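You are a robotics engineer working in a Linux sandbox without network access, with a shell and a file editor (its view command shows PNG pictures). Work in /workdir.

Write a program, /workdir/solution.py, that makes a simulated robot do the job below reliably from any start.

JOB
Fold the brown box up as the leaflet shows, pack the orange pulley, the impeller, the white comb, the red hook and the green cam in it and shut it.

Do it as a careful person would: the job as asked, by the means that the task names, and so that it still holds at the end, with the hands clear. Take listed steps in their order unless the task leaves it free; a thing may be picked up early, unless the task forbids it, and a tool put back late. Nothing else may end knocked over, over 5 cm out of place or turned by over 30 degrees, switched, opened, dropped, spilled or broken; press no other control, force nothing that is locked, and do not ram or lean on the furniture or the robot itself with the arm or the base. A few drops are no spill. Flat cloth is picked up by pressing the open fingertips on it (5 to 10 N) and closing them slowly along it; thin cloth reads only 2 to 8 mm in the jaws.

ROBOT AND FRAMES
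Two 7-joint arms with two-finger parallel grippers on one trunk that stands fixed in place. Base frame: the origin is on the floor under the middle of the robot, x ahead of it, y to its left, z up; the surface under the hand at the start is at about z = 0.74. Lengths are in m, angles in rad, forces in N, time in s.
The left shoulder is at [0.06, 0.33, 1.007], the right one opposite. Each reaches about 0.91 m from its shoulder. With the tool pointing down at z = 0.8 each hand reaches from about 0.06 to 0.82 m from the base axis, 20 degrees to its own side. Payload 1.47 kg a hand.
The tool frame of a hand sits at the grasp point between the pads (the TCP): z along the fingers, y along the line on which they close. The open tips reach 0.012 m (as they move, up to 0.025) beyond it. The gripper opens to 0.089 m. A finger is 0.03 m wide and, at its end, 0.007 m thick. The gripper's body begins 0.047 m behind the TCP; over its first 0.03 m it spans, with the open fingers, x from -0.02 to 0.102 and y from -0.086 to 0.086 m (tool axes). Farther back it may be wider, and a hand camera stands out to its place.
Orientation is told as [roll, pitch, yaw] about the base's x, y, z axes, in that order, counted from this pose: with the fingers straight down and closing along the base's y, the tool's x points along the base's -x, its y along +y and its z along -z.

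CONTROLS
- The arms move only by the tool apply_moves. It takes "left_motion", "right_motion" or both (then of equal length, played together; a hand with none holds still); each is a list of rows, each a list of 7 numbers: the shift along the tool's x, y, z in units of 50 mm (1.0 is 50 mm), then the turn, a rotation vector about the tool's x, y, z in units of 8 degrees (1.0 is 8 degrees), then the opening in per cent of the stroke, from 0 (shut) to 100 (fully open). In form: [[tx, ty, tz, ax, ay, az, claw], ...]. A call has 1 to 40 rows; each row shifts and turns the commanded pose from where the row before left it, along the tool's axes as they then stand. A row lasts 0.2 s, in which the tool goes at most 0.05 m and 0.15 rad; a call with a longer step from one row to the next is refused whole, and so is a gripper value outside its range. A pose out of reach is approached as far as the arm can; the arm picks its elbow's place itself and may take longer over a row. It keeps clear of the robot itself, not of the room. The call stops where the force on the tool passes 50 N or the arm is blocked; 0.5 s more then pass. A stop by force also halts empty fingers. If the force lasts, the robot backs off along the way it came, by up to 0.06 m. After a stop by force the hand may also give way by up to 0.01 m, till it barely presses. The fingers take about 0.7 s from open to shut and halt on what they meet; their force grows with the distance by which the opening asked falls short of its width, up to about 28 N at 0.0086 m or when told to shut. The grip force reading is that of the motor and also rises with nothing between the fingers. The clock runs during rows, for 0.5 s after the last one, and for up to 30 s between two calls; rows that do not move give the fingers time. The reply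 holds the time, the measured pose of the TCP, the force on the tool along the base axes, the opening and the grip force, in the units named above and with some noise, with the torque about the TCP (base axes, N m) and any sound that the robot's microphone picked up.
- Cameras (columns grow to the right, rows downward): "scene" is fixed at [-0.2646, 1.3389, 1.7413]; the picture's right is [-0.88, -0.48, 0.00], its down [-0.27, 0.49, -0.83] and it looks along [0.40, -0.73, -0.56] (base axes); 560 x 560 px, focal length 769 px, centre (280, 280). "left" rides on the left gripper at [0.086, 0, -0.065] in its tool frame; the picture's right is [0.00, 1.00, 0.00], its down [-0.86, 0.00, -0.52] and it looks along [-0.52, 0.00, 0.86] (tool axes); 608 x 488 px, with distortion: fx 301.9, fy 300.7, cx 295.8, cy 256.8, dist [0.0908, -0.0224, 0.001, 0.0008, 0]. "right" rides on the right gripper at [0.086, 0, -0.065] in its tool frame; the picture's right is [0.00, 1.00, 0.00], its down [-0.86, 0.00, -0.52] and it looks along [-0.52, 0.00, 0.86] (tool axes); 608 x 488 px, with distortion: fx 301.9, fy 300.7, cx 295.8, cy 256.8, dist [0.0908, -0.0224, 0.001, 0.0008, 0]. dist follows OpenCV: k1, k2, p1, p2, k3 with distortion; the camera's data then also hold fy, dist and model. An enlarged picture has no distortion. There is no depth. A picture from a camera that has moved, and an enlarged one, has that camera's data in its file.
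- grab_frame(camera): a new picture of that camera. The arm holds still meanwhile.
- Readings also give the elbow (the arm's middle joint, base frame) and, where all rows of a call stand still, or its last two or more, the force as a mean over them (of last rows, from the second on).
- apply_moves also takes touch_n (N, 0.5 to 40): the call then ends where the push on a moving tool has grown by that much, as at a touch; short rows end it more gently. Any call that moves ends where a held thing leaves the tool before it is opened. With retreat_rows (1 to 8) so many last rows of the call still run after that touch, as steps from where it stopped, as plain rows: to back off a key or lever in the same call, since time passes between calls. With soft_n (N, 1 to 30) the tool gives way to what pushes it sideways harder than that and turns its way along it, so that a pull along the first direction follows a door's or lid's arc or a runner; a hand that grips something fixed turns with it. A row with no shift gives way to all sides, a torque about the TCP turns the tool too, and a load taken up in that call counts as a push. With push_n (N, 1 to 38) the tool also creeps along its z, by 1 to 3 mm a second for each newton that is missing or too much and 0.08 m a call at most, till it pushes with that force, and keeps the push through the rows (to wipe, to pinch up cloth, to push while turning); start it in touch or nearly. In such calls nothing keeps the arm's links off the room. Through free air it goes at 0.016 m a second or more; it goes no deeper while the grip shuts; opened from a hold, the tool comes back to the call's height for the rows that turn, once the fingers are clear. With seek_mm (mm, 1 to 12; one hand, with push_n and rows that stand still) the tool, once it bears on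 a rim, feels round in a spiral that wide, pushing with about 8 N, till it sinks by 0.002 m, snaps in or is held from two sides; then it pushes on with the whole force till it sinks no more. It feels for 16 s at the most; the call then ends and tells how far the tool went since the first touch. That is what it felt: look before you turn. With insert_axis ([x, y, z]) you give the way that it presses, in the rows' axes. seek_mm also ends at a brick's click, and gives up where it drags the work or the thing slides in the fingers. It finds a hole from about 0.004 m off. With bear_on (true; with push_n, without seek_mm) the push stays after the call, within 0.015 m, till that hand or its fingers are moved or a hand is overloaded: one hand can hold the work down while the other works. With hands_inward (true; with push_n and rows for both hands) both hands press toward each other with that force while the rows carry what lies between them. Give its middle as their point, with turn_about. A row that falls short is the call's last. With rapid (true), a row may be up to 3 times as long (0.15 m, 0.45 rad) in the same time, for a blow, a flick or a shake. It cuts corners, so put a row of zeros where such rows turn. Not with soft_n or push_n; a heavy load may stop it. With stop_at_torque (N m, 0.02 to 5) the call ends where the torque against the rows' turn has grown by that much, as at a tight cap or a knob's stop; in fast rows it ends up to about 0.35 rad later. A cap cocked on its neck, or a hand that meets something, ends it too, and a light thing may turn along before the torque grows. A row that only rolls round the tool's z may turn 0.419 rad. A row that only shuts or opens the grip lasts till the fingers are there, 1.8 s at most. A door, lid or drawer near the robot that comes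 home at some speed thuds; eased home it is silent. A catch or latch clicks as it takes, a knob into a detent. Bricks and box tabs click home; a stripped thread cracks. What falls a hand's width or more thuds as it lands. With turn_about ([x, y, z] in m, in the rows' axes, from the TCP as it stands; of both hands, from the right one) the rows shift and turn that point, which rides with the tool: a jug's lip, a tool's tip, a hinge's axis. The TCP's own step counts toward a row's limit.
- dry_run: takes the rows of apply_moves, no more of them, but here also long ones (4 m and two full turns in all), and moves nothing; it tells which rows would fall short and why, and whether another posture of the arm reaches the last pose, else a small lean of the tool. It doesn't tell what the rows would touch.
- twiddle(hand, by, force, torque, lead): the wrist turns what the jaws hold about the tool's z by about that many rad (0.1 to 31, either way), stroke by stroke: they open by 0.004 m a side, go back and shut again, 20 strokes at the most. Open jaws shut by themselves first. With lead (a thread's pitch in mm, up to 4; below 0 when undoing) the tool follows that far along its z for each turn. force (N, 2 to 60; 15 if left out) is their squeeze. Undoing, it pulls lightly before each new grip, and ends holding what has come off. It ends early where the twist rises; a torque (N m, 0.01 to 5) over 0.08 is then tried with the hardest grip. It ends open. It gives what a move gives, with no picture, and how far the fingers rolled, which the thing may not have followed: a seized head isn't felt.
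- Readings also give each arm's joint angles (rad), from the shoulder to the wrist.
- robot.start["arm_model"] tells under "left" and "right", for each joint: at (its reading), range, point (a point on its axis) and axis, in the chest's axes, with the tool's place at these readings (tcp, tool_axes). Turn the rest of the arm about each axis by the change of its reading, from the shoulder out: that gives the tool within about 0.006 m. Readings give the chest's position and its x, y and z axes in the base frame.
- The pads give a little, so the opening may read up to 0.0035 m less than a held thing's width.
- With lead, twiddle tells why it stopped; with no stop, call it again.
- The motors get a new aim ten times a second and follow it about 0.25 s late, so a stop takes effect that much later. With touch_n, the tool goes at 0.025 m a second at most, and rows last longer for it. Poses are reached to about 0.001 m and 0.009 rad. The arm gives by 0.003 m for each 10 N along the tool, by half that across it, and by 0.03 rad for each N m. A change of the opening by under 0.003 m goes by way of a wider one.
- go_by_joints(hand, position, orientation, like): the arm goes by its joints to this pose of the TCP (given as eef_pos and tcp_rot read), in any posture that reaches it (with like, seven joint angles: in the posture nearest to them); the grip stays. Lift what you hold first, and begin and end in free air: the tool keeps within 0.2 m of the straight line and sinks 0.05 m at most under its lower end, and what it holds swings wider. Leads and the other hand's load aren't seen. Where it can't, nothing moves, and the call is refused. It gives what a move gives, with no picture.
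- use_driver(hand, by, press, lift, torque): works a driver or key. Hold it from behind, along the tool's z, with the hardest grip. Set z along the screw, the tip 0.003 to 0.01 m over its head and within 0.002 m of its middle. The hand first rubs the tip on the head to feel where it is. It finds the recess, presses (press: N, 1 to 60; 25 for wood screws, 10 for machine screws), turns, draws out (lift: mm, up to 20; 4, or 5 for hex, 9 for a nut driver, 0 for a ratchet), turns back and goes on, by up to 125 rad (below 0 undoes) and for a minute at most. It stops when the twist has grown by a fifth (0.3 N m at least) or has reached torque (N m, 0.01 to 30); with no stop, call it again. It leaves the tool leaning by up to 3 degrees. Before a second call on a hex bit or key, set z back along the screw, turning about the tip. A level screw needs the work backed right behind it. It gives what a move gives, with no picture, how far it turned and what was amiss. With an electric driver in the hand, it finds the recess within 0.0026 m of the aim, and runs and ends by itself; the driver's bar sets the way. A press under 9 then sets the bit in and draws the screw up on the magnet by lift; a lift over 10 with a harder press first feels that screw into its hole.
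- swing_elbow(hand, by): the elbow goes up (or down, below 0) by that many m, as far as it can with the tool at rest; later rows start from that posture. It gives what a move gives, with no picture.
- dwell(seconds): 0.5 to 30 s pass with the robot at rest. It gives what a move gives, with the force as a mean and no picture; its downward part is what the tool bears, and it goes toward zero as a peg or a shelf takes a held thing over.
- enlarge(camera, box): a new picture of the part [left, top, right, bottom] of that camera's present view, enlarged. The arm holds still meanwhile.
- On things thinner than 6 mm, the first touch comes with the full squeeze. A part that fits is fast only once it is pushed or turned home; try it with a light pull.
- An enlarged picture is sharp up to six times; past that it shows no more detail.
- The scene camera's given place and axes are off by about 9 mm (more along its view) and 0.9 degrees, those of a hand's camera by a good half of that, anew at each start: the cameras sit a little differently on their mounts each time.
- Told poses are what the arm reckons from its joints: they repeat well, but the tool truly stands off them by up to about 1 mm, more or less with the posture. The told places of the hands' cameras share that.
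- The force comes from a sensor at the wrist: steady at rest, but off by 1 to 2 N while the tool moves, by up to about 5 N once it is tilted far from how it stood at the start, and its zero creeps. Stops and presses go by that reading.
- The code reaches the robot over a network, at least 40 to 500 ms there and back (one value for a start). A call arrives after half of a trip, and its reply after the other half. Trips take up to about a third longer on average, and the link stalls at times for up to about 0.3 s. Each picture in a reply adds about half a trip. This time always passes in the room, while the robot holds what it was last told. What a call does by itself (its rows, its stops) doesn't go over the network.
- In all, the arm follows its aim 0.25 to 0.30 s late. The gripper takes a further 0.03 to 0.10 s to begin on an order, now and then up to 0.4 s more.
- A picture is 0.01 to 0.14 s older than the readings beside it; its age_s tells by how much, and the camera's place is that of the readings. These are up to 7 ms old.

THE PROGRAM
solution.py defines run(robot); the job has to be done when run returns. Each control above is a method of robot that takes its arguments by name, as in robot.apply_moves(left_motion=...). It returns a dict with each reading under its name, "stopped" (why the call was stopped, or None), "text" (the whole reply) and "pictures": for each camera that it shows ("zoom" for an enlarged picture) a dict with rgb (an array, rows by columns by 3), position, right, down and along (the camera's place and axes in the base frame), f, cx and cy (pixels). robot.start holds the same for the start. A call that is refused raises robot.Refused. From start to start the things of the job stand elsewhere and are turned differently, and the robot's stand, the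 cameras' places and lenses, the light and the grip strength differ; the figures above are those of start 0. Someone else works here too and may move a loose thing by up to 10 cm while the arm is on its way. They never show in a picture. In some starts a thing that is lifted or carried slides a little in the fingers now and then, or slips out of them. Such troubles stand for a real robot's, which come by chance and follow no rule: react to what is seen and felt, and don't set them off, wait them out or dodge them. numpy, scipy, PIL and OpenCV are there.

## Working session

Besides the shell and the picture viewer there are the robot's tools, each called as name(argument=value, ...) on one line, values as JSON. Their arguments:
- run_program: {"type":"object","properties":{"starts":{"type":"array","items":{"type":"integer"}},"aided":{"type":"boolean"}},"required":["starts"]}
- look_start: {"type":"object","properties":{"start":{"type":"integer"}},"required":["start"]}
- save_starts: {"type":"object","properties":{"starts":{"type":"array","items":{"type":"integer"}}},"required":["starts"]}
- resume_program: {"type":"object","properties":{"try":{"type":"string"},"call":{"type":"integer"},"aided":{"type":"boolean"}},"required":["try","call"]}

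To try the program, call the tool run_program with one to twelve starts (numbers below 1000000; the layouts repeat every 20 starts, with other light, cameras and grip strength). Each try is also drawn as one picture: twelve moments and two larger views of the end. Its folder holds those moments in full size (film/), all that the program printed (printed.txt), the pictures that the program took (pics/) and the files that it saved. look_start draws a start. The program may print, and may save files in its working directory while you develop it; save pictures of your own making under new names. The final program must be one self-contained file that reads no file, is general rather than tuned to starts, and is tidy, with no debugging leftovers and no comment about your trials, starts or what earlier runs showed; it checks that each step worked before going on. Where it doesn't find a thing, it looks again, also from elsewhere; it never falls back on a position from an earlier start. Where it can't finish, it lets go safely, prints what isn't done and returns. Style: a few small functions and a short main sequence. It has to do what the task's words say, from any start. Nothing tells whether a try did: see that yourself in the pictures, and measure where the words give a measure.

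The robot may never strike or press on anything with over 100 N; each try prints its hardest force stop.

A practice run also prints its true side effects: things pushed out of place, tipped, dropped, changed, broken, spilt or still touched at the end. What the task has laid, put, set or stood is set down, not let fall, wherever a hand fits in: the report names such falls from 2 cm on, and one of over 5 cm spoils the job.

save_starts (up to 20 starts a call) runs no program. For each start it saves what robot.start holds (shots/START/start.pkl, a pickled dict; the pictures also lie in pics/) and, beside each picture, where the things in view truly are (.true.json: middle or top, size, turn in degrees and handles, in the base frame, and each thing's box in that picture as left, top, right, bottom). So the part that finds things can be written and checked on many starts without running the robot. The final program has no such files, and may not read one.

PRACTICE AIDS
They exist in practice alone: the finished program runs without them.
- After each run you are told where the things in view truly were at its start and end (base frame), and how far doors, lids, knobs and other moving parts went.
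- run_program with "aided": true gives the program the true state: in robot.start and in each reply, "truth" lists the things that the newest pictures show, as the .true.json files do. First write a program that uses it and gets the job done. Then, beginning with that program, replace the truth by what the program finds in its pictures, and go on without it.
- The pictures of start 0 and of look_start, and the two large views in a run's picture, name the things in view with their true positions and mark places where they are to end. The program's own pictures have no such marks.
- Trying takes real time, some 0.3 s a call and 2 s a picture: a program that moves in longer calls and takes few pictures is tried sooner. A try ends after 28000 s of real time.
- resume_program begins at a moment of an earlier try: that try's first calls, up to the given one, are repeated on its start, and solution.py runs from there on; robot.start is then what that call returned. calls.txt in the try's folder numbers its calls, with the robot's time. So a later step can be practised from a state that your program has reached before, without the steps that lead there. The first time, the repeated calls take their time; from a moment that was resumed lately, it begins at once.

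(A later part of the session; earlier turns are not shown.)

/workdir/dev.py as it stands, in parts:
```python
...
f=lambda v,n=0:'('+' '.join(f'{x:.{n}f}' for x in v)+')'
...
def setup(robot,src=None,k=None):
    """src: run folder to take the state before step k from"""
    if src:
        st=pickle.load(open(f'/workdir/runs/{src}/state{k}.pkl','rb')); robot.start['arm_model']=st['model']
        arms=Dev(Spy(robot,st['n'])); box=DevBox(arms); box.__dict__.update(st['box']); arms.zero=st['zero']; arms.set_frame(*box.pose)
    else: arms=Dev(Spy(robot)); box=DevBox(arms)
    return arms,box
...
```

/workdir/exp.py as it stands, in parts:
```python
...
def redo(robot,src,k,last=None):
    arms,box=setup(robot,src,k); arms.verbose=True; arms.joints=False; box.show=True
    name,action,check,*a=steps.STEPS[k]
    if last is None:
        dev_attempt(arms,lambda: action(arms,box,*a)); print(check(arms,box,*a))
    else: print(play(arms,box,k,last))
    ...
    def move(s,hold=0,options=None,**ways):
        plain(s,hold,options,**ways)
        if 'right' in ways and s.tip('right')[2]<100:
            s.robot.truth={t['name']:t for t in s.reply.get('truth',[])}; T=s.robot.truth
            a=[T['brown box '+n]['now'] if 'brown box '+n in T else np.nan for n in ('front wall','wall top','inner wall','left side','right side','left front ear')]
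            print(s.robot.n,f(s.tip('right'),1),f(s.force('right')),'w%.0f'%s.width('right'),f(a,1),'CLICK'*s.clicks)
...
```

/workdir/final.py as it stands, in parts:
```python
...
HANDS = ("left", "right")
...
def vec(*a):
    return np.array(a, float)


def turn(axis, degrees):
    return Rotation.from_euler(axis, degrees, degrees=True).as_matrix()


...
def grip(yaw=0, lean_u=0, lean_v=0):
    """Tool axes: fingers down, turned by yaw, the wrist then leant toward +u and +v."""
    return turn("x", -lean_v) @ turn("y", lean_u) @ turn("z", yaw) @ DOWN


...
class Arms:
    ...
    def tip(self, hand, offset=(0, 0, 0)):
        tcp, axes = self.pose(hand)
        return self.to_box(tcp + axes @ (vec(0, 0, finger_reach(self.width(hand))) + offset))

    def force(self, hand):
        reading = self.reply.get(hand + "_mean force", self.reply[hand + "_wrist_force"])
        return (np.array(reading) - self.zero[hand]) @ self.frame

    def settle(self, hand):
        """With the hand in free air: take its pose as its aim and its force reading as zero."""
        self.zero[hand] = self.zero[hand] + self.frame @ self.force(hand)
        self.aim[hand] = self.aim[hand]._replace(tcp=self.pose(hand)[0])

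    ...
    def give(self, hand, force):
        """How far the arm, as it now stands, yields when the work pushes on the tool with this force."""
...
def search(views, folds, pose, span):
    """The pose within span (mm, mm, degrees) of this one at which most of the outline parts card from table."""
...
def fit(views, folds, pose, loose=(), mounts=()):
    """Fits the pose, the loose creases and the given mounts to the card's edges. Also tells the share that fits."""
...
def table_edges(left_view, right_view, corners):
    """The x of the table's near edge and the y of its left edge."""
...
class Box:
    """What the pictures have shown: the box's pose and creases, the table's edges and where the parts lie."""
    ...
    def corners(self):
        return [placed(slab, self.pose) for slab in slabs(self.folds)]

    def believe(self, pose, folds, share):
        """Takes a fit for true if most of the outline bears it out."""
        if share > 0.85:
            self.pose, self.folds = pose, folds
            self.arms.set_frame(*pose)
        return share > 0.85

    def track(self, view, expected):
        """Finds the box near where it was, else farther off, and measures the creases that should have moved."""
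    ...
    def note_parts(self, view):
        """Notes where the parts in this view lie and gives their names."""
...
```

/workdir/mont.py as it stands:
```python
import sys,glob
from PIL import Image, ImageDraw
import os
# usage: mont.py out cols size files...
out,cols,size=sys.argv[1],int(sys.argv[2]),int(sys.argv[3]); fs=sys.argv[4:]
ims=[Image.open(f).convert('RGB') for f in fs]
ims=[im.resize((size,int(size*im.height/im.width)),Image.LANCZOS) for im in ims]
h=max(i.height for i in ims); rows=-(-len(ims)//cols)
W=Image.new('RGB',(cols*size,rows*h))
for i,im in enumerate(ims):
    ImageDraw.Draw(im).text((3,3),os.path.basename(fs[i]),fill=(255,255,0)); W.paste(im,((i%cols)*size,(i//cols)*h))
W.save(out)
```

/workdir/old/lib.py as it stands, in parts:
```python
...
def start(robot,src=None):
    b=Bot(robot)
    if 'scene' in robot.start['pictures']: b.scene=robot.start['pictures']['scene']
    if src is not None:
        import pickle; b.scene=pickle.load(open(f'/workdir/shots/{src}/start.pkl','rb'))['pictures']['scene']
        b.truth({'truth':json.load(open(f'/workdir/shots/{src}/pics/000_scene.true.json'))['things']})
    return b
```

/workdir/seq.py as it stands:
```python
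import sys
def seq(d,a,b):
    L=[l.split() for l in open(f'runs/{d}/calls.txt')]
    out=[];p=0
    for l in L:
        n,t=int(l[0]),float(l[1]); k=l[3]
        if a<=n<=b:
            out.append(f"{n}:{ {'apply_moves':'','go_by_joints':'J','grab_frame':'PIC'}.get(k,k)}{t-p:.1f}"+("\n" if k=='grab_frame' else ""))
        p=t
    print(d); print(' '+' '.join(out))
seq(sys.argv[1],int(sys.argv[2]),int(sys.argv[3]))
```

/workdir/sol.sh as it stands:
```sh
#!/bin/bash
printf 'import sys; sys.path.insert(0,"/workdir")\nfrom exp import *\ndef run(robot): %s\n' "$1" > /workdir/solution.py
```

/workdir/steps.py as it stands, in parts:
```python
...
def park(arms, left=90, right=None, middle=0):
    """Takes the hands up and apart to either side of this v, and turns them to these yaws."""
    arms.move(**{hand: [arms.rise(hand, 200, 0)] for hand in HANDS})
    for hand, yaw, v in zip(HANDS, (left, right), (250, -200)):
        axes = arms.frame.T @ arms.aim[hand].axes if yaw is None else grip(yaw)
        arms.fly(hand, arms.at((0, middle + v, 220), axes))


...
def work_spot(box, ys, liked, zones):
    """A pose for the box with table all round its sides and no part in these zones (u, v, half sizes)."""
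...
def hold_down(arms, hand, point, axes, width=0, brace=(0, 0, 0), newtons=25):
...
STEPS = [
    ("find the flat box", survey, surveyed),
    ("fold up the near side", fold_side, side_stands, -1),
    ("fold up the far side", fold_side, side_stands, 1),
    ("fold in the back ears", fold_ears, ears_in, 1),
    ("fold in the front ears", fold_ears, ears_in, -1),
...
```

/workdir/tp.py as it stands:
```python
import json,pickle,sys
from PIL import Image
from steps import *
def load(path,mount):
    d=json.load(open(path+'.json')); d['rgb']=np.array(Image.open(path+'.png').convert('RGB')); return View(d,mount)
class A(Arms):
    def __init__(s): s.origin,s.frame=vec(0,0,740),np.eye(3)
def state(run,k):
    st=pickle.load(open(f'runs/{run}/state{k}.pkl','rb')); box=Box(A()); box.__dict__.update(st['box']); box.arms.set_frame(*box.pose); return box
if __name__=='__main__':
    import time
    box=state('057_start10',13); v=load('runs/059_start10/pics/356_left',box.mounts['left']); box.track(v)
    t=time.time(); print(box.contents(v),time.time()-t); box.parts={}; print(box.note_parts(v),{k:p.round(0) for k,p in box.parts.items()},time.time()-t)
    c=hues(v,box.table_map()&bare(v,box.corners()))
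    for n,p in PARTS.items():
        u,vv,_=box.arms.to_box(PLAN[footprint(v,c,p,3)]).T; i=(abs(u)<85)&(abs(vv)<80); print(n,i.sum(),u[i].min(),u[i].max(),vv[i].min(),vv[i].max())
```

```bash
cd /workdir && cat recon.py; echo ------; cat recon1.py; python3 mont.py /tmp/w416.png 4 480 runs/101_start416/pics/{204,223,242,260,279,297,315,334}_left.png
```

```text
"""recon.py run survey-pics(6) later-pic -> state pickle for a resume of an unaided run"""
import sys,pickle,json
from tp import *
run=sys.argv[1]; P=f'runs/{run}/pics/'
import glob,os
names=sorted(os.path.basename(p)[:-4] for p in glob.glob(P+'*.png') if not os.path.basename(p).startswith('000'))
box=Box(A())
views=[load(P+n,box.mounts[n.split('_')[1]]) for n in names[:6]]
pose=search([views[1],views[4]],{},vec(440,120,0),(176,176,51))
print(box.believe(*fit(views,{},pose,mounts=list(box.mounts.values()))),box.pose,box.mounts)
box.table=table_edges(views[1],views[0],box.corners())
for v in views: box.note_parts(v)
print(box.table,box.parts)
exp=[{},*[{('side',-1):85,('ear',-1,-1):-12,('ear',-1,1):-12}]*int(sys.argv[3]),{('side',1):85,('ear',1,-1):-12,('ear',1,1):-12}]
exp+=[{n:85 for s in(-1,1) for n in(('side',s),('ear',s,e))} for e in(1,-1)]
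zones = [(0, -97, 87, 97), (0, 0, 140, 138), (0, -212, 35, 20), (0, 0, 178, 20)]
box.pose=work_spot(box, range(170, 241, 5), 180, zones); print('goal',box.pose)
for n,e in zip(names[6:],exp):
    print(n,box.track(load(P+n,box.mounts['left']),e),box.pose.round(1),{k:round(v) for k,v in box.folds.items()})
old=pickle.load(open('runs/074_start33/state5.pkl','rb'))
pickle.dump(dict(model=old['model'],n=int(sys.argv[2]),zero={h:np.zeros(3) for h in HANDS},box={q:v for q,v in box.__dict__.items() if q!='arms'}),open(f'runs/{run}/state5.pkl','wb'))
------
"""recon.py run survey-pics(6) later-pic -> state pickle for a resume of an unaided run"""
import sys,pickle,json
from tp import *
run=sys.argv[1]; P=f'runs/{run}/pics/'
import glob,os
names=sorted(os.path.basename(p)[:-4] for p in glob.glob(P+'*.png') if not os.path.basename(p).startswith('000'))
box=Box(A())
views=[load(P+n,box.mounts[n.split('_')[1]]) for n in names[:6]]
pose=search([views[1],views[4]],{},vec(440,120,0),(176,176,51))
print(box.believe(*fit(views,{},pose,mounts=list(box.mounts.values()))),box.pose,box.mounts)
box.table=table_edges(views[1],views[0],box.corners())
for v in views: box.note_parts(v)
print(box.table,box.parts)
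exp=[{},*[{('side',-1):85,('ear',-1,-1):-12,('ear',-1,1):-12}]*int(sys.argv[3]),{('side',1):85,('ear',1,-1):-12,('ear',1,1):-12}]
exp+=[{n:85 for s in(-1,1) for n in(('side',s),('ear',s,e))} for e in(1,-1)]
zones = [(0, -97, 87, 97), (0, 0, 140, 138), (0, -212, 35, 20), (0, 0, 178, 20)]
box.pose=work_spot(box, range(170, 241, 5), 180, zones); print('goal',box.pose)
for n,e in zip(names[6:7],exp):
    print(n,box.track(load(P+n,box.mounts['left']),e),box.pose.round(1),{k:round(v) for k,v in box.folds.items()})
old=pickle.load(open('runs/074_start33/state5.pkl','rb'))
pickle.dump(dict(model=old['model'],n=int(sys.argv[2]),zero={h:np.zeros(3) for h in HANDS},box={q:v for q,v in box.__dict__.items() if q!='arms'}),open(f'runs/{run}/state1.pkl','wb'))
```

View /tmp/w416.png

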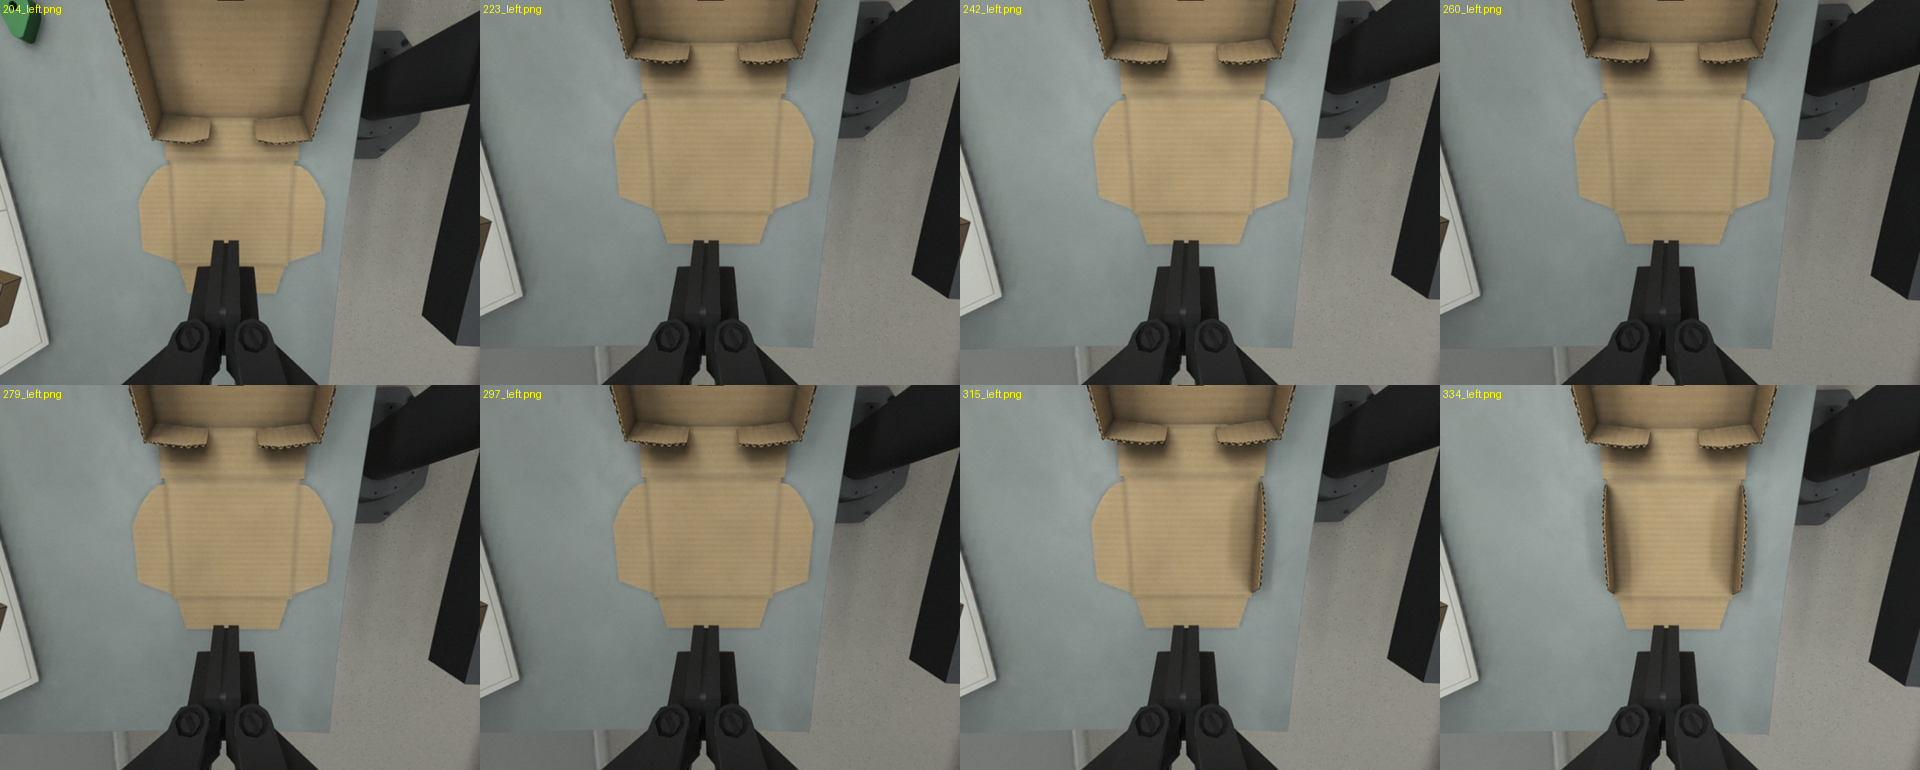

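```bash
cd /workdir && cat exp.py; echo -------; cat dev.py; echo ------; cat tp.py; echo -----; cat build.py; cat lg.sh; python3 seq.py 101_start404 150 258
```

```text
from dev import *
NEW=[((13, 49), (-24, 84)), ((7, 42), (-20, 70)), ((5, 39), (-16, 60)), ((4, 35), (-15, 52)), ((3, 30), (-16, 45)),
     ((3, 27), (-21, 40)), ((2.5, 20), (-26, 28)), ((2.5, 12), (-33, 12)), ((3, 9), (-24, 6)), ((2, 8), (-16, 7)), ((1.5, 8), (-9, 8))]
def roll(robot,way=NEW,dv=0,dz=0,src='076_start213',full=True):
    arms,box=setup(robot,src,5); arms.joints=False
    arms.origin=arms.to_base((0,dv,dz))
    def show(tag=''):
        arms.robot.truth={t['name']:t for t in arms.reply.get('truth',[])}
        print(tag,f(arms.tip('right'),1),f(arms.force('right')),'w%.0f'%arms.width('right'),' '.join(w for w in arms.truth().split() if w[:2] in('fw','iw','wt','lf','ls')),'CLICK'*arms.clicks)
    def jaws(outer, inner, pace=6):
        a, b = (vec(0, -81.5 - distance, z) for distance, z in (outer, inner))
        lean = np.degrees(np.arctan2(b[2] - a[2], b[1] - a[1]))
        return arms.at((a + b) / 2, grip(180, 0, -lean), np.linalg.norm(b - a), pace)
    arms.move(right=[jaws((138, 45), (103, 80), 20), jaws((123, 37), (88, 72), 10)])
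    arms.settle("right")
    arms.move(right=[jaws((88, 43), (53, 78)), jaws((53, 53), (18, 88)), jaws((25, 56), (-10, 91))]); show()
    for outer,inner in way:
        arms.move(1, right=[jaws(outer, inner)]); show(inner)
        if not full and inner[1]<30: arms.robot.grab_frame(camera='right')
    if not full: return
    arms.move(2, right=[arms.at((0, -78, 9), grip(180), 0, 4)]); show()
    arms.move(right=[arms.at((0, -78, z), grip(180), 30, pace) for z, pace in ((12, 4), (16, 4), (75, 40))]); show()
    arms.move(right=[arms.at((0, -74, 80), grip(180), 0, 8)])
    arms.touch("right", arms.at((0, -74, 48), grip(180), 0, 3), 18); show()
TAIL=[((3, 27), (-21, 40)), ((2.5, 20), (-26, 28)), ((2.5, 12), (-33, 12)), ((3, 9), (-24, 6)), ((2, 8), (-16, 7)), ((1.5, 8), (-9, 8))]
OLD=[((13, 49), (-24, 84)), ((7, 40), (-27, 68)), ((5, 35), (-24, 57)), ((4, 30), (-21, 50))]+TAIL
WIG=[((13, 49), (-24, 84)), ((7, 40), (-27, 68)), ((18, 38), (-14, 62)), ((26, 34), (-4, 57)), ((16, 32), (-14, 54)), ((7, 30), (-21, 50))]+TAIL
V1=[((13, 49), (-24, 84)), ((7, 40), (-27, 68)), ((9, 35), (-24, 57)), ((14, 30), (-18, 50)), ((7, 27), (-19, 42))]+TAIL
V2=[((13, 49), (-24, 84)), ((7, 40), (-27, 68)), ((10, 35), (-24, 58)), ((22, 31), (-10, 52)), ((12, 29), (-16, 48)), ((6, 27), (-19, 42))]+TAIL
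V3=[((13, 49), (-24, 84)), ((7, 40), (-26, 68)), ((12, 35), (-22, 58)), ((22, 31), (-9, 52)), ((10, 30), (-17, 52)), ((4, 28), (-21, 46))]+TAIL[1:]
V4=[((13, 49), (-24, 84)), ((7, 40), (-26, 68)), ((12, 35), (-22, 58)), ((23, 31), (-8, 52)), ((9, 37), (-26, 64)), ((11, 31), (-21, 52)), ((5, 27), (-21, 41))]+TAIL[1:]
def presses(robot,src='092_start313'):
    arms,box=setup(robot,src,5); arms.joints=False
    print(robot.start['text'][-400:])
    def show(tag=''):
        arms.robot.truth={t['name']:t for t in arms.reply.get('truth',[])}
        print(tag,f(arms.tip('right'),1),f(arms.force('right')),'w%.0f'%arms.width('right'),arms.truth(),'CLICK'*arms.clicks,arms.reply['stopped'])
    show(); arms.peek('','right'); arms.peek('','scene')
    for u in (0,-45,45):
        arms.move(right=[arms.at((u, -74, 80), grip(180), 0, 8)]); show()
        arms.touch("right", arms.at((u, -74, 48), grip(180), 0, 3), 18); show(); arms.peek('','scene')
        arms.move(right=[arms.at((u, -74, 80), grip(180))]); show(); arms.peek('','scene')
def rig(robot,src):
    arms,box=setup(robot,src,5); arms.joints=False
    def show(tag=''):
        arms.robot.grab_frame(camera='right'); T=arms.robot.truth
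        a=[T['brown box '+n]['now'] if 'brown box '+n in T else np.nan for n in ('front wall','wall top','inner wall','left side','right side')]
        r=np.radians(np.cumsum(a[:3])); L=vec(53,6.8,53)
        print(tag,f(arms.tip('right'),1),f(arms.force('right')),'w%.1f g%.0f'%(arms.width('right'),arms.reply['right_grasp_force']),f(a,1),'tab v%.1f z%.1f'%(-81.5-L@np.cos(r),1.5+L@np.sin(r)),'CLICK'*arms.clicks)
    return arms,box,show
def slide(robot,src='092_start313',w=0,top=20,low=8):
    arms,box,show=rig(robot,src); show()
    at=lambda z,w,pace=40: arms.at((0,-78,z),grip(180),w,pace)
    arms.move(right=[at(75,30),at(top,30,10)]); arms.settle('right'); show()
    arms.move(2,right=[at(top,w)]); show('pinch')
    for z in np.arange(top-3,low-1,-3):
        arms.move(1,right=[at(z,w,1.5)]); show()
    arms.move(right=[at(low,30)]); show('open')
    arms.move(right=[at(75,30)]); show()
    arms.move(right=[arms.at((0, -74, 80), grip(180), 0, 8)])
    arms.touch("right", arms.at((0, -74, 48), grip(180), 0, 3), 18); show()
def redo(robot,src,k,last=None):
    arms,box=setup(robot,src,k); arms.verbose=True; arms.joints=False; box.show=True
    name,action,check,*a=steps.STEPS[k]
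    if last is None:
        dev_attempt(arms,lambda: action(arms,box,*a)); print(check(arms,box,*a))
    else: print(play(arms,box,k,last))
def retry_front(robot,src='092_start313',tries=1):
    arms,box=setup(robot,src,5); arms.joints=False; box.show=True
    print(front_locked(arms,box))
    plain=Dev.move
    def move(s,hold=0,options=None,**ways):
        plain(s,hold,options,**ways)
        if 'right' in ways and s.tip('right')[2]<100:
            s.robot.truth={t['name']:t for t in s.reply.get('truth',[])}; T=s.robot.truth
            a=[T['brown box '+n]['now'] if 'brown box '+n in T else np.nan for n in ('front wall','wall top','inner wall','left side','right side','left front ear')]
            print(s.robot.n,f(s.tip('right'),1),f(s.force('right')),'w%.0f'%s.width('right'),f(a,1),'CLICK'*s.clicks)
    Dev.move=move
    for _ in range(tries):
        dev_attempt(arms,lambda: fold_front(arms,box)); ok=front_locked(arms,box); print(ok)
        if ok: break
-------
import sys,json,pickle,inspect,time,traceback,os
import core,vision,steps
from steps import *
np.set_printoptions(precision=1,suppress=True,linewidth=200)
f=lambda v,n=0:'('+' '.join(f'{x:.{n}f}' for x in v)+')'
short=lambda n:''.join(w[0] for w in n.split()[2:])
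class Spy:
    """wraps the robot: counts calls, logs"""
    def __init__(s,r,base=0): s.r=r; s.start=r.start; s.Refused=r.Refused; s.n=base; s.truth={}
    def __getattr__(s,k):
        def call(**a):
            r=getattr(s.r,k)(**a); s.n+=1
            if k=='grab_frame': s.truth={t['name']:t for t in r.get('truth',[])}
            return r
        return call
LOG=open('log.txt','w')
def log(*a,show=False):
    print(*a,file=LOG,flush=True)
    if show: print(*a)
class Dev(Arms):
    verbose=False; joints=True
    def move(s,hold=0,options=None,**ways):
        ok=False
        try: super().move(hold,options,**ways); ok=True
        finally:
            fr=[x for x in inspect.stack(0)[1:] if x.function not in('move','travel','touch')][0]; r=s.reply; o=f"#{s.robot.n}[{r['t']}] {fr.function}:{fr.lineno}"
            for h in ways: o+=f" {h[0].upper()}{f(s.tip(h),1)} e{f((s.pose(h)[0]-s.aim[h].tcp)@s.frame)} F{f(s.force(h))}"+(f" w{s.width(h):.1f}" if s.width(h)>0.2 else '')+(' J'+f(np.degrees(r[h+'_joint angles'])) if s.joints else '')
            extra=[l for l in r['text'].split('\n') if l and not l.startswith(('stops so far','left_','right_','chest','t:','left joints','right joints'))]
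            log(o,*[e[:200] for e in extra],show=s.verbose or (not ok and not options))
    def fly(s,hand,stop):
        try: super().fly(hand,stop)
        finally:
            r=s.reply; extra=[l for l in r['text'].split('\n') if l and not l.startswith(('stops so far','left_','right_','chest','t:','left joints','right joints'))]
            log(f"#{s.robot.n}[{r['t']}] fly {hand[0].upper()}{f(s.tip(hand))} e{f(s.pose(hand)[0]-stop.tcp)} J{f(np.degrees(r[hand+'_joint angles']))}",*[e[:200] for e in extra],show=s.verbose or bool(extra))
    def peek(s,tag='',cam='left'):
        s.robot.grab_frame(camera=cam); log('   PEEK',tag,s.truth(),show=True)
    def truth(s):
        T=s.robot.truth; b=T.get('brown box')
        return (f(s.to_box(np.array(b['centre'])*1000))+f" {b['yaw']:.0f} {b['tilt']} " if b else '')+' '.join(short(n)+str(round(t['now'])) for n,t in sorted(T.items()) if 'now' in t and abs(t['now'])>1.4)
class DevBox(Box):
    def believe(s,pose,folds,share):
        ok=super().believe(pose,folds,share); nm=lambda k:k if isinstance(k,str) else k[0]+''.join('-+'[i>0] for i in k[1:])
        log(f'   FIT #{s.arms.robot.n} {share:.2f}',pose,' '.join(f'{nm(k)}{folds[k]:.0f}' for k in s.loose),'| true',s.arms.truth(),show=s.show)
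        return ok
    loose=(); show=False
    def track(s,view,loose): s.loose=list(loose); return super().track(view,loose)
    def note_parts(s,view):
        seen=super().note_parts(view); T=s.arms.robot.truth
        log(f'   PARTS #{s.arms.robot.n}',*[n.split()[-1]+'m%.0f'%s.parts[n][0]+(f(np.r_[s.parts[n][1:3]-1000*np.array(T[n]['centre'][:2]),(s.parts[n][3]-T[n]['yaw']+45)%90-45]) if n in T else f(s.parts[n][1:])) for n in seen])
        return seen
def setup(robot,src=None,k=None):
    """src: run folder to take the state before step k from"""
    if src:
        st=pickle.load(open(f'/workdir/runs/{src}/state{k}.pkl','rb')); robot.start['arm_model']=st['model']
        arms=Dev(Spy(robot,st['n'])); box=DevBox(arms); box.__dict__.update(st['box']); arms.zero=st['zero']; arms.set_frame(*box.pose)
    else: arms=Dev(Spy(robot)); box=DevBox(arms)
    return arms,box
def dev_attempt(arms,action):
    try: return action()
    except (Snag,arms.robot.Refused) as e:
        log(f'SNAG #{arms.robot.n}',e,[f'{x.name}:{x.lineno}' for x in traceback.extract_tb(e.__traceback__) if x.name not in('<lambda>','move','dev_attempt')],show=True); let_go(arms)
steps.attempt=dev_attempt
def play(arms,box,first=0,last=99):
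    for k,(name,action,check,*a) in enumerate(steps.STEPS):
        if not first<=k<=last: continue
        pickle.dump(dict(model=arms.model,n=arms.robot.n,zero=arms.zero,box={q:v for q,v in box.__dict__.items() if q!='arms'}),open(f'state{k}.pkl','wb'))
        if k==1: log('TABLE',f(box.table))
        log(f'STEP {k} #{arms.robot.n} t{arms.reply["t"]:.0f} {name}')
        def checked(*a):
            ok=check(*a)
            if not ok: log('CHECK FAILED',k,name,f'#{arms.robot.n}',box.packed if k==11 else arms.truth(),show=True)
            return ok
        if not dev_attempt(arms,lambda: achieve(arms,box,action,checked,*a)): return False
    return True
------
import json,pickle,sys
from PIL import Image
from steps import *
def load(path,mount):
    d=json.load(open(path+'.json')); d['rgb']=np.array(Image.open(path+'.png').convert('RGB')); return View(d,mount)
class A(Arms):
    def __init__(s): s.origin,s.frame=vec(0,0,740),np.eye(3)
def state(run,k):
    st=pickle.load(open(f'runs/{run}/state{k}.pkl','rb')); box=Box(A()); box.__dict__.update(st['box']); box.arms.set_frame(*box.pose); return box
if __name__=='__main__':
    import time
    box=state('057_start10',13); v=load('runs/059_start10/pics/356_left',box.mounts['left']); box.track(v)
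    t=time.time(); print(box.contents(v),time.time()-t); box.parts={}; print(box.note_parts(v),{k:p.round(0) for k,p in box.parts.items()},time.time()-t)
    c=hues(v,box.table_map()&bare(v,box.corners()))
    for n,p in PARTS.items():
        u,vv,_=box.arms.to_box(PLAN[footprint(v,c,p,3)]).T; i=(abs(u)<85)&(abs(vv)<80); print(n,i.sum(),u[i].min(),u[i].max(),vv[i].min(),vv[i].max())
-----
"""builds final.py from core, vision, steps"""
import re
heads,bodies=[],[]
for n in ('core','vision','steps'):
    lines=open(f'/workdir/{n}.py').read().split('\n'); i=0
    while lines[i].startswith(('import ','from ')):
        if not lines[i].endswith('import *'): heads.append(lines[i])
        i+=1
    bodies.append('\n'.join(lines[i:]).strip('\n'))
std=[h for h in heads if h.split()[1] in('re','collections','contextlib','itertools')]; oth=[h for h in heads if h not in std]
key=lambda h:(h.startswith('from'),h)
doc=open('/workdir/doc.txt').read()
open('/workdir/final.py','w').write(doc+'\n'.join(sorted(std,key=key))+'\n\n'+'\n'.join(sorted(oth,key=key))+'\n\n'+'\n\n\n'.join(bodies)+'\n')
#!/bin/bash
# lg.sh run from-pattern [n]
sed -n "/$2/,\$p" runs/$1/log.txt | grep -v "fly [LR]\|park:" | sed 's/J([^)]*)//g' | cut -c1-${4:-190} | head -${3:-30}
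101_start404
 150:PIC0.3
 151:2.0 152:J3.4 153:J2.7 154:2.8 155:2.2 156:1.1 157:3.0 158:2.8 159:8.8 160:2.0 161:3.9 162:2.3 163:1.4 164:J2.8 165:J1.1 166:1.9 167:PIC0.2
 168:1.4 169:J2.3 170:J6.1 171:3.1 172:2.2 173:1.3 174:3.7 175:3.3 176:8.8 177:4.9 178:2.8 179:2.1 180:2.2 181:J2.8 182:J3.9 183:1.7 184:PIC0.3
 185:1.4 186:J2.5 187:J2.7 188:3.4 189:2.6 190:1.3 191:3.5 192:2.6 193:1.2 194:1.2 195:8.7 196:4.4 197:2.0 198:2.6 199:2.1 200:J3.6 201:J2.2 202:1.8 203:PIC0.2
 204:1.3 205:J2.5 206:J2.0 207:3.1 208:2.6 209:1.3 210:3.6 211:2.7 212:1.2 213:1.2 214:8.8 215:4.4 216:2.1 217:2.5 218:1.5 219:J3.6 220:J2.2 221:1.9 222:PIC0.2
 223:1.3 224:J2.5 225:J1.9 226:3.2 227:2.6 228:1.3 229:3.6 230:2.7 231:1.3 232:8.8 233:4.5 234:1.9 235:2.6 236:1.5 237:J3.5 238:J2.2 239:1.8 240:PIC0.3
 241:1.4 242:J4.3 243:J2.0 244:3.0 245:2.3 246:1.4 247:3.0 248:2.8 249:8.7 250:3.6 251:1.8 252:2.7 253:1.6 254:J4.8 255:J2.3 256:1.8 257:PIC0.2
 258:2.1
```

save_starts(starts=[416,404,409,420])

```text
shots/416: start.pkl, pics/000_scene.true.json, pics/000_right.true.json, pics/000_left.true.json
shots/404: start.pkl, pics/000_scene.true.json, pics/000_right.true.json, pics/000_left.true.json
shots/409: start.pkl, pics/000_scene.true.json, pics/000_right.true.json, pics/000_left.true.json
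shots/420: start.pkl, pics/000_scene.true.json, pics/000_right.true.json, pics/000_left.true.json
```

```bash
cd /workdir && cat > recon2.py <<'E'
"""recon2.py run step call last-picture : state pickle for a resume of an unaided run (step = index in STEPS)"""
import sys,pickle,json,glob,os
from tp import *
np.set_printoptions(precision=1,suppress=True,linewidth=200)
run,k,n,last=sys.argv[1],int(sys.argv[2]),int(sys.argv[3]),sys.argv[4]; P=f'runs/{run}/pics/'
names=sorted(os.path.basename(p)[:-4] for p in glob.glob(P+'*.png') if not os.path.basename(p).startswith('000'))
box=Box(A())
views=[load(P+m,box.mounts[m.split('_')[1]]) for m in names[:6]]
pose=search([views[1],views[4]],{},vec(440,120,0),(176,176,51))
print(box.believe(*fit(views,{},pose,mounts=list(box.mounts.values()))),box.pose,box.mounts)
box.table=table_edges(views[1],views[0],box.corners())
for v in views: box.note_parts(v)
print(box.table,box.parts)
zones = [(0, -97, 87, 97), (0, 0, 140, 138), (0, -212, 35, 20), (0, 0, 178, 20)]
walls={m:84 for s in(-1,1) for m in(('side',s),('ear',s,1),('ear',s,-1))}
tray={**{m:89 for m in walls},'front':90,'rim':82,'inner':98}
if k>=2: box.pose=work_spot(box, range(170, 241, 5), 180, zones)
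if k>=7:
    l=int(min(130, box.table[1] - 360))
    box.pose=work_spot(box, range(l, min(l, 20) - 1, -5), 50, [(0, 0, 90, 85), (0, -102, 20, 20), (0, 227, 165, 20)])
print('goal',box.pose)
box.folds={1:{},5:walls,7:{**tray,'base':38,'back':38},8:{**tray,'base':38,'back':38}}[k]
e={1:{},5:{m:85 for s in(-1,1) for m in(('side',s),('ear',s,-1))},7:{'base':38,'back':38},8:{('wing',-1):95}}[k]
if k>1: print(box.track(load(P+last+'_left',box.mounts['left']),e),box.pose.round(1),{q:round(v) for q,v in box.folds.items()})
model=pickle.load(open(f'shots/{run.split("start")[1]}/start.pkl','rb'))['arm_model']
pickle.dump(dict(model=model,n=n,zero={h:np.zeros(3) for h in HANDS},box={q:v for q,v in box.__dict__.items() if q!='arms'}),open(f'runs/{run}/state{k}.pkl','wb'))
E
echo
```

```text
(no output)
```

```bash
cd /workdir && python3 recon2.py 101_start416 7 168 204; python3 recon2.py 101_start404 8 184 223; python3 recon2.py 101_start409 1 16 017; python3 recon2.py 101_start420 5 101 134; python3 seq.py 101_start409 1 20; ./sol.sh "redo(robot,'101_start416',7)"
```

```text
True [469.7 122.4  17.1] {'left': array([-3.8,  3.7,  2.2,  0.7,  0.2,  0.1]), 'right': array([-5.6,  4.9,  1.2,  0.4,  0.4, -0.7])}
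(np.float64(339.51952311240916), np.float64(557.8505955648989)) {'red hook': array([  7.8, 695.8, -47.5, 156. ]), 'orange pulley': array([   3.3,  507. , -146. ,    0. ]), 'green cam': array([  1.4, 729. ,  42.5,   0. ]), 'impeller': array([   0.1,  585.5, -108.9,  118. ]), 'white comb': array([   6.4,  762.5, -145.8,  123. ])}
goal [502.5  50.    0. ]
True [501.6  53.3   0.3] {('side', -1): 89, ('ear', -1, 1): 89, ('ear', -1, -1): 89, ('side', 1): 89, ('ear', 1, 1): 89, ('ear', 1, -1): 89, 'front': 90, 'rim': 82, 'inner': 98, 'base': 37, 'back': 37}
True [387.4 152.7 -24.1] {'left': array([ 4.8, -0.1, -4.3,  0.1,  0.3, -0.8]), 'right': array([-5. ,  3.8, -3.4,  0.8, -0. , -0.4])}
(np.float64(193.0051630623866), np.float64(508.5391167531293)) {'red hook': array([  4.5, 581.2, 121.4, 130. ]), 'white comb': array([   4.8,  273.2, -161.1,   12. ]), 'orange pulley': array([   4.4,  286.2, -235.2,  135. ]), 'green cam': array([   0. ,  355.5, -127. ,    0. ]), 'impeller': array([  0., 539.,  -4.,   0.])}
goal [375.  50.   0.]
True [375.5  53.8  -0.2] {('side', -1): 89, ('ear', -1, 1): 89, ('ear', -1, -1): 89, ('side', 1): 89, ('ear', 1, 1): 89, ('ear', 1, -1): 89, 'front': 90, 'rim': 82, 'inner': 98, 'base': 38, 'back': 38, ('wing', -1): 96}
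True [364.6  45.3  -5.2] {'left': array([-1. , -3. ,  3.7,  0.1,  0.3, -0.1]), 'right': array([ 3.2, -1.6,  5.1, -0.4,  0.1, -0. ])}
(np.float64(241.4659795469333), np.float64(509.1651022092079)) {'red hook': array([  2.7, 565.4,  -3.3,  52. ]), 'white comb': array([   4.8,  393.2, -230.7,   54. ]), 'green cam': array([  1. , 554.3, 135.7, 135. ]), 'impeller': array([   0.1,  507.1, -206.6,  128. ]), 'orange pulley': array([   1.7,  537.5, -132. ,    0. ])}
goal [364.6  45.3  -5.2]
True [450.4 135.4  33.4] {'left': array([-1.7, -3.7,  1.8,  1.2, -0.2,  0.5]), 'right': array([-4.5,  6.2, -0.7,  0.2,  0. ,  0.5])}
(np.float64(290.41999109226015), np.float64(509.8701042303406)) {'red hook': array([   3.4,  480.9, -140.9,  133. ]), 'white comb': array([   4. ,  578.3, -172.2,  128. ]), 'orange pulley': array([   4.2,  686. , -105.6,   55. ]), 'green cam': array([  1.4, 655. , -27.5,   0. ]), 'impeller': array([   0.9,  349.8, -101.4,   47. ])}
goal [453.4 180.    0. ]
True [453.3 181.5   1.2] {('side', -1): 86, ('ear', -1, 1): 84, ('ear', -1, -1): 93, ('side', 1): 84, ('ear', 1, 1): 84, ('ear', 1, -1): 91}
101_start409
 1:1.4 2:J1.6 3:PIC0.3
 4:J1.5 5:PIC0.4
 6:J4.7 7:PIC0.3
 8:J3.8 9:PIC0.4
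 10:J1.6 11:PIC0.3
 12:J5.0 13:PIC0.3
 14:9.2 15:J3.2 16:J1.7 17:2.7 18:2.0 19:1.2 20:2.7
```

```bash
cd /workdir && python3 recon2.py 101_start409 1 13 017 >/dev/null; cat >> exp.py <<'E'
def here(): return int(os.getcwd().split('start')[-1])
def cases(robot):
    s=here(); redo(robot,f'101_start{s}',{416:7,404:8,409:1,420:5}[s])
E
./sol.sh "cases(robot)"
```

```text
(no output)
```

resume_program(try="101_start416", call=168, aided=true)

```text
start 416: the program ran to its end; ended at 493 s after 17 calls; force stops 0; side effects: none; picture: runs/103_start416/film.png
truly, at the start (base frame, m): brown box middle [0.469, 0.123, 0.741], turned 17.0 degrees; orange pulley middle [0.507, -0.147, 0.748], turned -121.0 degrees; brown box inside top [0.468, 0.124, 0.743], turned 17.0 degrees; impeller middle [0.589, -0.108, 0.748], turned -148.0 degrees; white comb middle [0.763, -0.142, 0.748], turned -146.0 degrees; red hook middle [0.693, -0.047, 0.748], turned 158.0 degrees; green cam middle [0.727, 0.042, 0.748], turned 86.0 degrees; yellow lead middle [0.474, -0.25, 0.743]; brown box back wall middle [0.437, 0.226, 0.741], turned to -0.0 degrees (shut 90.0, open 0.0); brown box inner wall middle [0.519, -0.037, 0.741], turned to -0.0 degrees (shut 90.0, open 0.0); brown box left front ear middle [0.393, -0.013, 0.741], turned to -0.0 degrees (shut 90.0, open 0.0); yellow plug middle [0.584, -0.226, 0.745], turned -90.0 degrees; brown box right back ear middle [0.545, 0.259, 0.741], turned to 0.0 degrees (shut 90.0, open 0.0); brown box wall top middle [0.51, -0.009, 0.741], turned to -0.0 degrees (shut 90.0, open 0.0); brown box left back ear middle [0.329, 0.192, 0.741], turned to 0.0 degrees (shut 90.0, open 0.0); brown box lid middle [0.406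, 0.324, 0.741], turned to -0.0 degrees (shut 90.0, open 0.0)
truly, at the end (base frame, m): brown box middle [0.499, 0.07, 0.791], turned 0.0 degrees; orange pulley middle [0.507, -0.147, 0.748], turned -121.0 degrees; brown box inside top [0.499, 0.073, 0.791], turned 0.0 degrees; impeller middle [0.589, -0.108, 0.748], turned -148.0 degrees; white comb middle [0.763, -0.142, 0.748], turned -146.0 degrees; red hook middle [0.693, -0.047, 0.748], turned 158.0 degrees; green cam middle [0.727, 0.042, 0.748], turned 86.0 degrees; brown box wall top middle [0.5, 0.04, 0.881], turned to 82.1 degrees (shut 90.0, open 0.0); brown box front wall middle [0.5, 0.021, 0.862], turned to 89.5 degrees (shut 90.0, open 0.0); brown box inner wall middle [0.5, 0.028, 0.858], turned to 97.0 degrees (shut 90.0, open 0.0); brown box right side middle [0.586, 0.087, 0.812], turned to 88.8 degrees (shut 90.0, open 0.0); brown box left side middle [0.412, 0.086, 0.812], turned to 88.8 degrees (shut 90.0, open 0.0); brown box lid middle [0.498, 0.265, 0.742], turned to -0.0 degrees (shut 90.0, open 0.0); brown box lid flap middle [0.497, 0.363, 0.742], turned to 0.1 degrees (shut 90.0, open 0.0); brown box right back ear middle [0.557, 0.151, 0.764], turned to 85.5 degrees (shut 90.0, open 0.0); brown box left back ear middle [0.441, 0.151, 0.763], turned to 84.5 degrees (shut 90.0, open 0.0)
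truly, parts that move: brown box back wall turns from 90 (shut) to 0 (open) degrees: -0 at the start, -1.2 to 90.6 on the way, 37.3 at the end; brown box inner wall turns from 90 (shut) to 0 (open) degrees: -0 at the start, -0 to 107.3 on the way, 97 at the end; brown box left front ear turns from 90 (shut) to 0 (open) degrees: -0 at the start, -21.7 to 151.2 on the way, 89.6 at the end; brown box right back ear turns from 90 (shut) to 0 (open) degrees: 0 at the start, -27.6 to 154 on the way, 85.5 at the end; brown box wall top turns from 90 (shut) to 0 (open) degrees: -0 at the start, -0.3 to 98.4 on the way, 82.1 at the end; brown box left back ear turns from 90 (shut) to 0 (open) degrees: 0 at the start, -21.6 to 152.1 on the way, 84.5 at the end; brown box lid turns from 90 (shut) to 0 (open) degrees: -0 at the start, -0.3 to 0.7 on the way, -0 at the end; brown box right side turns from 90 (shut) to 0 (open) degrees: -0 at the start, -0 to 146.3 on the way, 88.8 at the end
#169[443.9] park:7 L(-0.6 173.8 208.1) e(-1 -1 -1) F(-0 0 0) R(0.4 -79.7 220.2) e(-0 -0 0) F(0 -0 0)
#170[446.4] fly L(-0 455 219) e(-0 1 -1) J(-10 0 -13 114 0 66 -22)
#171[452.3] fly R(0 5 219) e(0 1 -1) J(31 23 13 84 -6 73 -136)
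#172[455.4] hold_down:113 L(44.6 226.9 13.4) e(-0 -0 -1) F(-0 0 0)
#173[457.6] hold_down:116 L(44.9 227.3 4.0) e(6 0 12) F(-1 -0 20)
#174[458.9] bear:170 L(44.8 227.3 4.0) e(9 1 16) F(3 -0 24)
#175[462.5] press_edge:135 R(-148.6 221.5 8.9) e(-1 -0 1) F(-0 -1 1)
#176[465.8] press_edge:137 R(-128.4 218.0 2.3) e(0 -0 1) F(-1 0 2)
#178[479.3] fold_panel:152 R(-60.5 217.7 12.7) e(0 -0 0) F(-0 0 -0)
#179[481.1] fold_panel:153 R(-106.5 221.2 91.2) e(-0 -0 -0) F(-0 0 -0)
#180[483.4] let_up:123 L(43.7 227.3 94.0) e(-1 -0 0) F(0 0 -1)
#181[485.5] park:7 L(44.9 226.5 200.6) e(0 -1 1) F(-0 0 -0) R(-106.6 220.9 198.4) e(-0 -1 -2) F(0 0 -0)
#182[488.1] fly L(-0 451 220) e(-0 1 -0) J(-12 -0 -9 114 0 66 -111)
#183[490.6] fly R(-1 1 220) e(-1 1 0) J(-5 29 48 88 -2 70 -175)
#184[492.4] look:31 L(0.5 252.5 208.4) e(1 -2 -0) F(-0 1 0)
   FIT #185 1.00 [500.4  53.9   0.3] wing--1 | true (-1 16 51) 0 37 fw90 iw97 lfe90 ls89 rfe90 rs89 wt82
False
```

```bash
cd /workdir && cat >> exp.py <<'E'
def floor_test(robot,src,k,s=-1):
    arms,box=setup(robot,src,k); arms.joints=False
    hand, holder = HANDS[::s]; middle=227
    park(arms, 180, 0, 0.9 * middle)
    hold_down(arms, holder, middle * V - 45 * s * U, grip(90 - 90 * s, 0, -25 * s), brace=-4 * s * U)
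    axes=turn("z", 90 + 90 * s) @ turn("z", 35) @ grip(0, 0, -20); out=s*U; hinge=middle*V+82*s*U; length=44.5
    nose = (-15 * np.sign(axes[:, 0] @ out), -4 * np.sign(round(axes[2, 1], 3)), 0)
    def at(distance, z, pace=40, load=0, lift=0):
        return arms.at(hinge + distance * out + z * Z - arms.give(hand, load * out + lift * Z), axes, 0, pace, nose)
    def go(*a):
        arms.move(2,**{hand:[at(*a)]}); print(a,f(arms.tip(hand,nose),2),f(arms.force(hand),1))
    arms.move(**{hand: [at(length + 7, 85), at(length + 7, 6, 15)]}); arms.settle(hand)
    print('give',arms.give(hand,13*out),arms.give(hand,10*Z))
    for z in (2,0,-0.7,-2,-3,-4): go(length+7,z,3)
    go(length+7,8,3); go(length-8,8,3)
    for z in (4,3,2,1,0,-1): go(length-8,z,3)
    go(length-8,8,3); go(length+7,8,3)
    for z in (-0.7,-2.2):
        go(length+7,z,3)
        for d in (3,1,0,-1,-2,-4,-6,-9): go(length+d,z,3)
        go(length-9,8,3); go(length+7,8,3)
E
./sol.sh "floor_test(robot,'101_start416',7)"
```

```text
(no output)
```

resume_program(try="101_start416", call=168, aided=true)

```text
start 416: the program ran to its end; ended at 518 s after 45 calls; force stops 0; side effects: order box lid is still touched; picture: runs/104_start416/film.png
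truly, at the start (base frame, m): brown box middle [0.469, 0.123, 0.741], turned 17.0 degrees; orange pulley middle [0.507, -0.147, 0.748], turned -121.0 degrees; brown box inside top [0.468, 0.124, 0.743], turned 17.0 degrees; impeller middle [0.589, -0.108, 0.748], turned -148.0 degrees; white comb middle [0.763, -0.142, 0.748], turned -146.0 degrees; red hook middle [0.693, -0.047, 0.748], turned 158.0 degrees; green cam middle [0.727, 0.042, 0.748], turned 86.0 degrees; yellow lead middle [0.474, -0.25, 0.743]; brown box back wall middle [0.437, 0.226, 0.741], turned to -0.0 degrees (shut 90.0, open 0.0); brown box inner wall middle [0.519, -0.037, 0.741], turned to -0.0 degrees (shut 90.0, open 0.0); brown box left front ear middle [0.393, -0.013, 0.741], turned to -0.0 degrees (shut 90.0, open 0.0); yellow plug middle [0.584, -0.226, 0.745], turned -90.0 degrees; brown box right back ear middle [0.545, 0.259, 0.741], turned to 0.0 degrees (shut 90.0, open 0.0); brown box wall top middle [0.51, -0.009, 0.741], turned to -0.0 degrees (shut 90.0, open 0.0); brown box left back ear middle [0.329, 0.192, 0.741], turned to 0.0 degrees (shut 90.0, open 0.0); brown box lid middle [0.406, 0.324, 0.741], turned to -0.0 degrees (shut 90.0, open 0.0)
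truly, at the end (base frame, m): brown box middle [0.5, 0.071, 0.791], turned 0.0 degrees; brown box inside top [0.5, 0.073, 0.791], turned 0.0 degrees; white comb middle [0.763, -0.142, 0.748], turned -146.0 degrees; red hook middle [0.693, -0.047, 0.748], turned 158.0 degrees; green cam middle [0.727, 0.042, 0.748], turned 86.0 degrees; brown box left lid wing middle [0.396, 0.267, 0.741], turned to 0.0 degrees (shut 90.0, open 0.0); brown box lid middle [0.498, 0.265, 0.741], turned to 0.0 degrees (shut 90.0, open 0.0); brown box right lid wing middle [0.601, 0.269, 0.741], turned to 0.2 degrees (shut 90.0, open 0.0); brown box lid flap middle [0.498, 0.363, 0.741], turned to 0.1 degrees (shut 90.0, open 0.0); brown box back wall middle [0.499, 0.162, 0.741], turned to 37.6 degrees (shut 90.0, open 0.0); brown box right back ear middle [0.557, 0.151, 0.764], turned to 85.4 degrees (shut 90.0, open 0.0); brown box left back ear middle [0.442, 0.151, 0.763], turned to 84.6 degrees (shut 90.0, open 0.0); brown box left side middle [0.413, 0.086, 0.812], turned to 88.8 degrees (shut 90.0, open 0.0); brown box right side middle [0.587, 0.088, 0.812], turned to 88.8 degrees (shut 90.0, open 0.0); box leaflet middle [0.878, 0.262, 0.873], turned -87.0 degrees
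truly, parts that move: brown box back wall turns from 90 (shut) to 0 (open) degrees: -0 at the start, -0 to 37.6 on the way, 37.6 at the end; brown box inner wall turns from 90 (shut) to 0 (open) degrees: -0 at the start, -0 to 97 on the way, 97 at the end; brown box left front ear turns from 90 (shut) to 0 (open) degrees: -0 at the start, -0 to -0 on the way, -0 at the end; brown box right back ear turns from 90 (shut) to 0 (open) degrees: 0 at the start, 0 to 85.5 on the way, 85.4 at the end; brown box wall top turns from 90 (shut) to 0 (open) degrees: -0 at the start, -0 to 82.1 on the way, 82.1 at the end; brown box left back ear turns from 90 (shut) to 0 (open) degrees: 0 at the start, 0 to 84.6 on the way, 84.6 at the end; brown box lid turns from 90 (shut) to 0 (open) degrees: -0 at the start, -0 to -0 on the way, 0 at the end; brown box front wall turns from 90 (shut) to 0 (open) degrees: 89.5 at the start, 89.5 to 89.5 on the way, 89.5 at the end
give [-12.2   3.4  -0.8] [0.6 3.  7.9]
(51.5, 2, 3) (-133.71 226.26 2.53) (0.1 -0.2 0.0)
(51.5, 0, 3) (-133.61 226.36 0.63) (-0.0 -0.2 -0.1)
(51.5, -0.7, 3) (-133.31 226.86 0.13) (-0.2 -0.1 -0.0)
(51.5, -2, 3) (-133.41 226.66 -1.57) (-0.0 -0.4 0.5)
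(51.5, -3, 3) (-133.41 226.76 -1.57) (0.3 -0.1 1.3)
(51.5, -4, 3) (-133.42 226.78 -1.67) (0.3 -0.5 3.5)
(51.5, 8, 3) (-133.71 226.26 8.43) (0.1 0.0 -0.1)
(36.5, 8, 3) (-119.01 227.07 8.43) (-0.2 -0.0 0.0)
(36.5, 4, 3) (-118.51 226.77 4.43) (-0.0 -0.3 0.0)
(36.5, 3, 3) (-118.81 226.67 3.63) (0.0 -0.3 -0.1)
(36.5, 2, 3) (-118.41 227.17 3.03) (-0.2 -0.4 0.0)
(36.5, 1, 3) (-119.21 226.77 1.33) (-0.3 -0.1 -0.1)
(36.5, 0, 3) (-118.91 227.07 1.03) (0.2 0.1 0.5)
(36.5, -1, 3) (-118.87 227.10 0.96) (0.6 0.2 1.5)
(36.5, 8, 3) (-119.21 227.07 8.23) (0.1 -0.1 -0.1)
(51.5, 8, 3) (-133.91 226.96 9.13) (0.2 -0.3 -0.1)
(51.5, -0.7, 3) (-134.41 226.66 0.43) (0.1 -0.3 0.1)
(47.5, -0.7, 3) (-130.21 227.04 -0.37) (-0.5 -0.6 0.2)
(45.5, -0.7, 3) (-127.04 226.83 0.96) (0.4 -0.2 1.2)
(44.5, -0.7, 3) (-127.44 226.73 0.86) (1.4 -0.1 1.7)
(43.5, -0.7, 3) (-127.42 226.74 0.83) (-1.0 -0.8 2.3)
(42.5, -0.7, 3) (-126.12 227.63 0.83) (-1.0 -1.0 2.7)
(40.5, -0.7, 3) (-123.52 227.12 0.83) (-1.7 0.0 2.4)
(38.5, -0.7, 3) (-121.86 227.12 0.82) (-2.0 -0.2 3.2)
(35.5, -0.7, 3) (-119.37 226.80 0.72) (-1.8 0.4 3.0)
(35.5, 8, 3) (-117.71 226.57 7.83) (-0.3 -0.4 0.1)
(51.5, 8, 3) (-133.81 226.86 8.63) (0.0 -0.2 0.0)
(51.5, -2.2, 3) (-133.41 226.26 -1.87) (0.0 -0.2 0.3)
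(47.5, -2.2, 3) (-130.31 226.44 -1.37) (-0.5 -0.8 -0.0)
(45.5, -2.2, 3) (-127.77 227.14 0.70) (-2.0 -0.7 3.4)
(44.5, -2.2, 3) (-127.14 227.00 0.89) (-1.4 -0.1 2.6)
(43.5, -2.2, 3) (-125.23 227.45 0.83) (-1.1 -0.2 3.3)
(42.5, -2.2, 3) (-124.54 227.18 0.89) (-1.7 -0.2 2.7)
(40.5, -2.2, 3) (-122.67 227.71 0.70) (-1.7 0.3 3.7)
(38.5, -2.2, 3) (-121.41 227.07 0.67) (-1.7 -0.4 3.9)
(35.5, -2.2, 3) (-118.75 226.83 0.64) (-2.1 -0.2 3.8)
(35.5, 8, 3) (-118.21 225.97 8.73) (-0.0 -0.4 0.1)
(51.5, 8, 3) (-134.21 225.86 8.73) (0.2 -0.1 -0.1)
```

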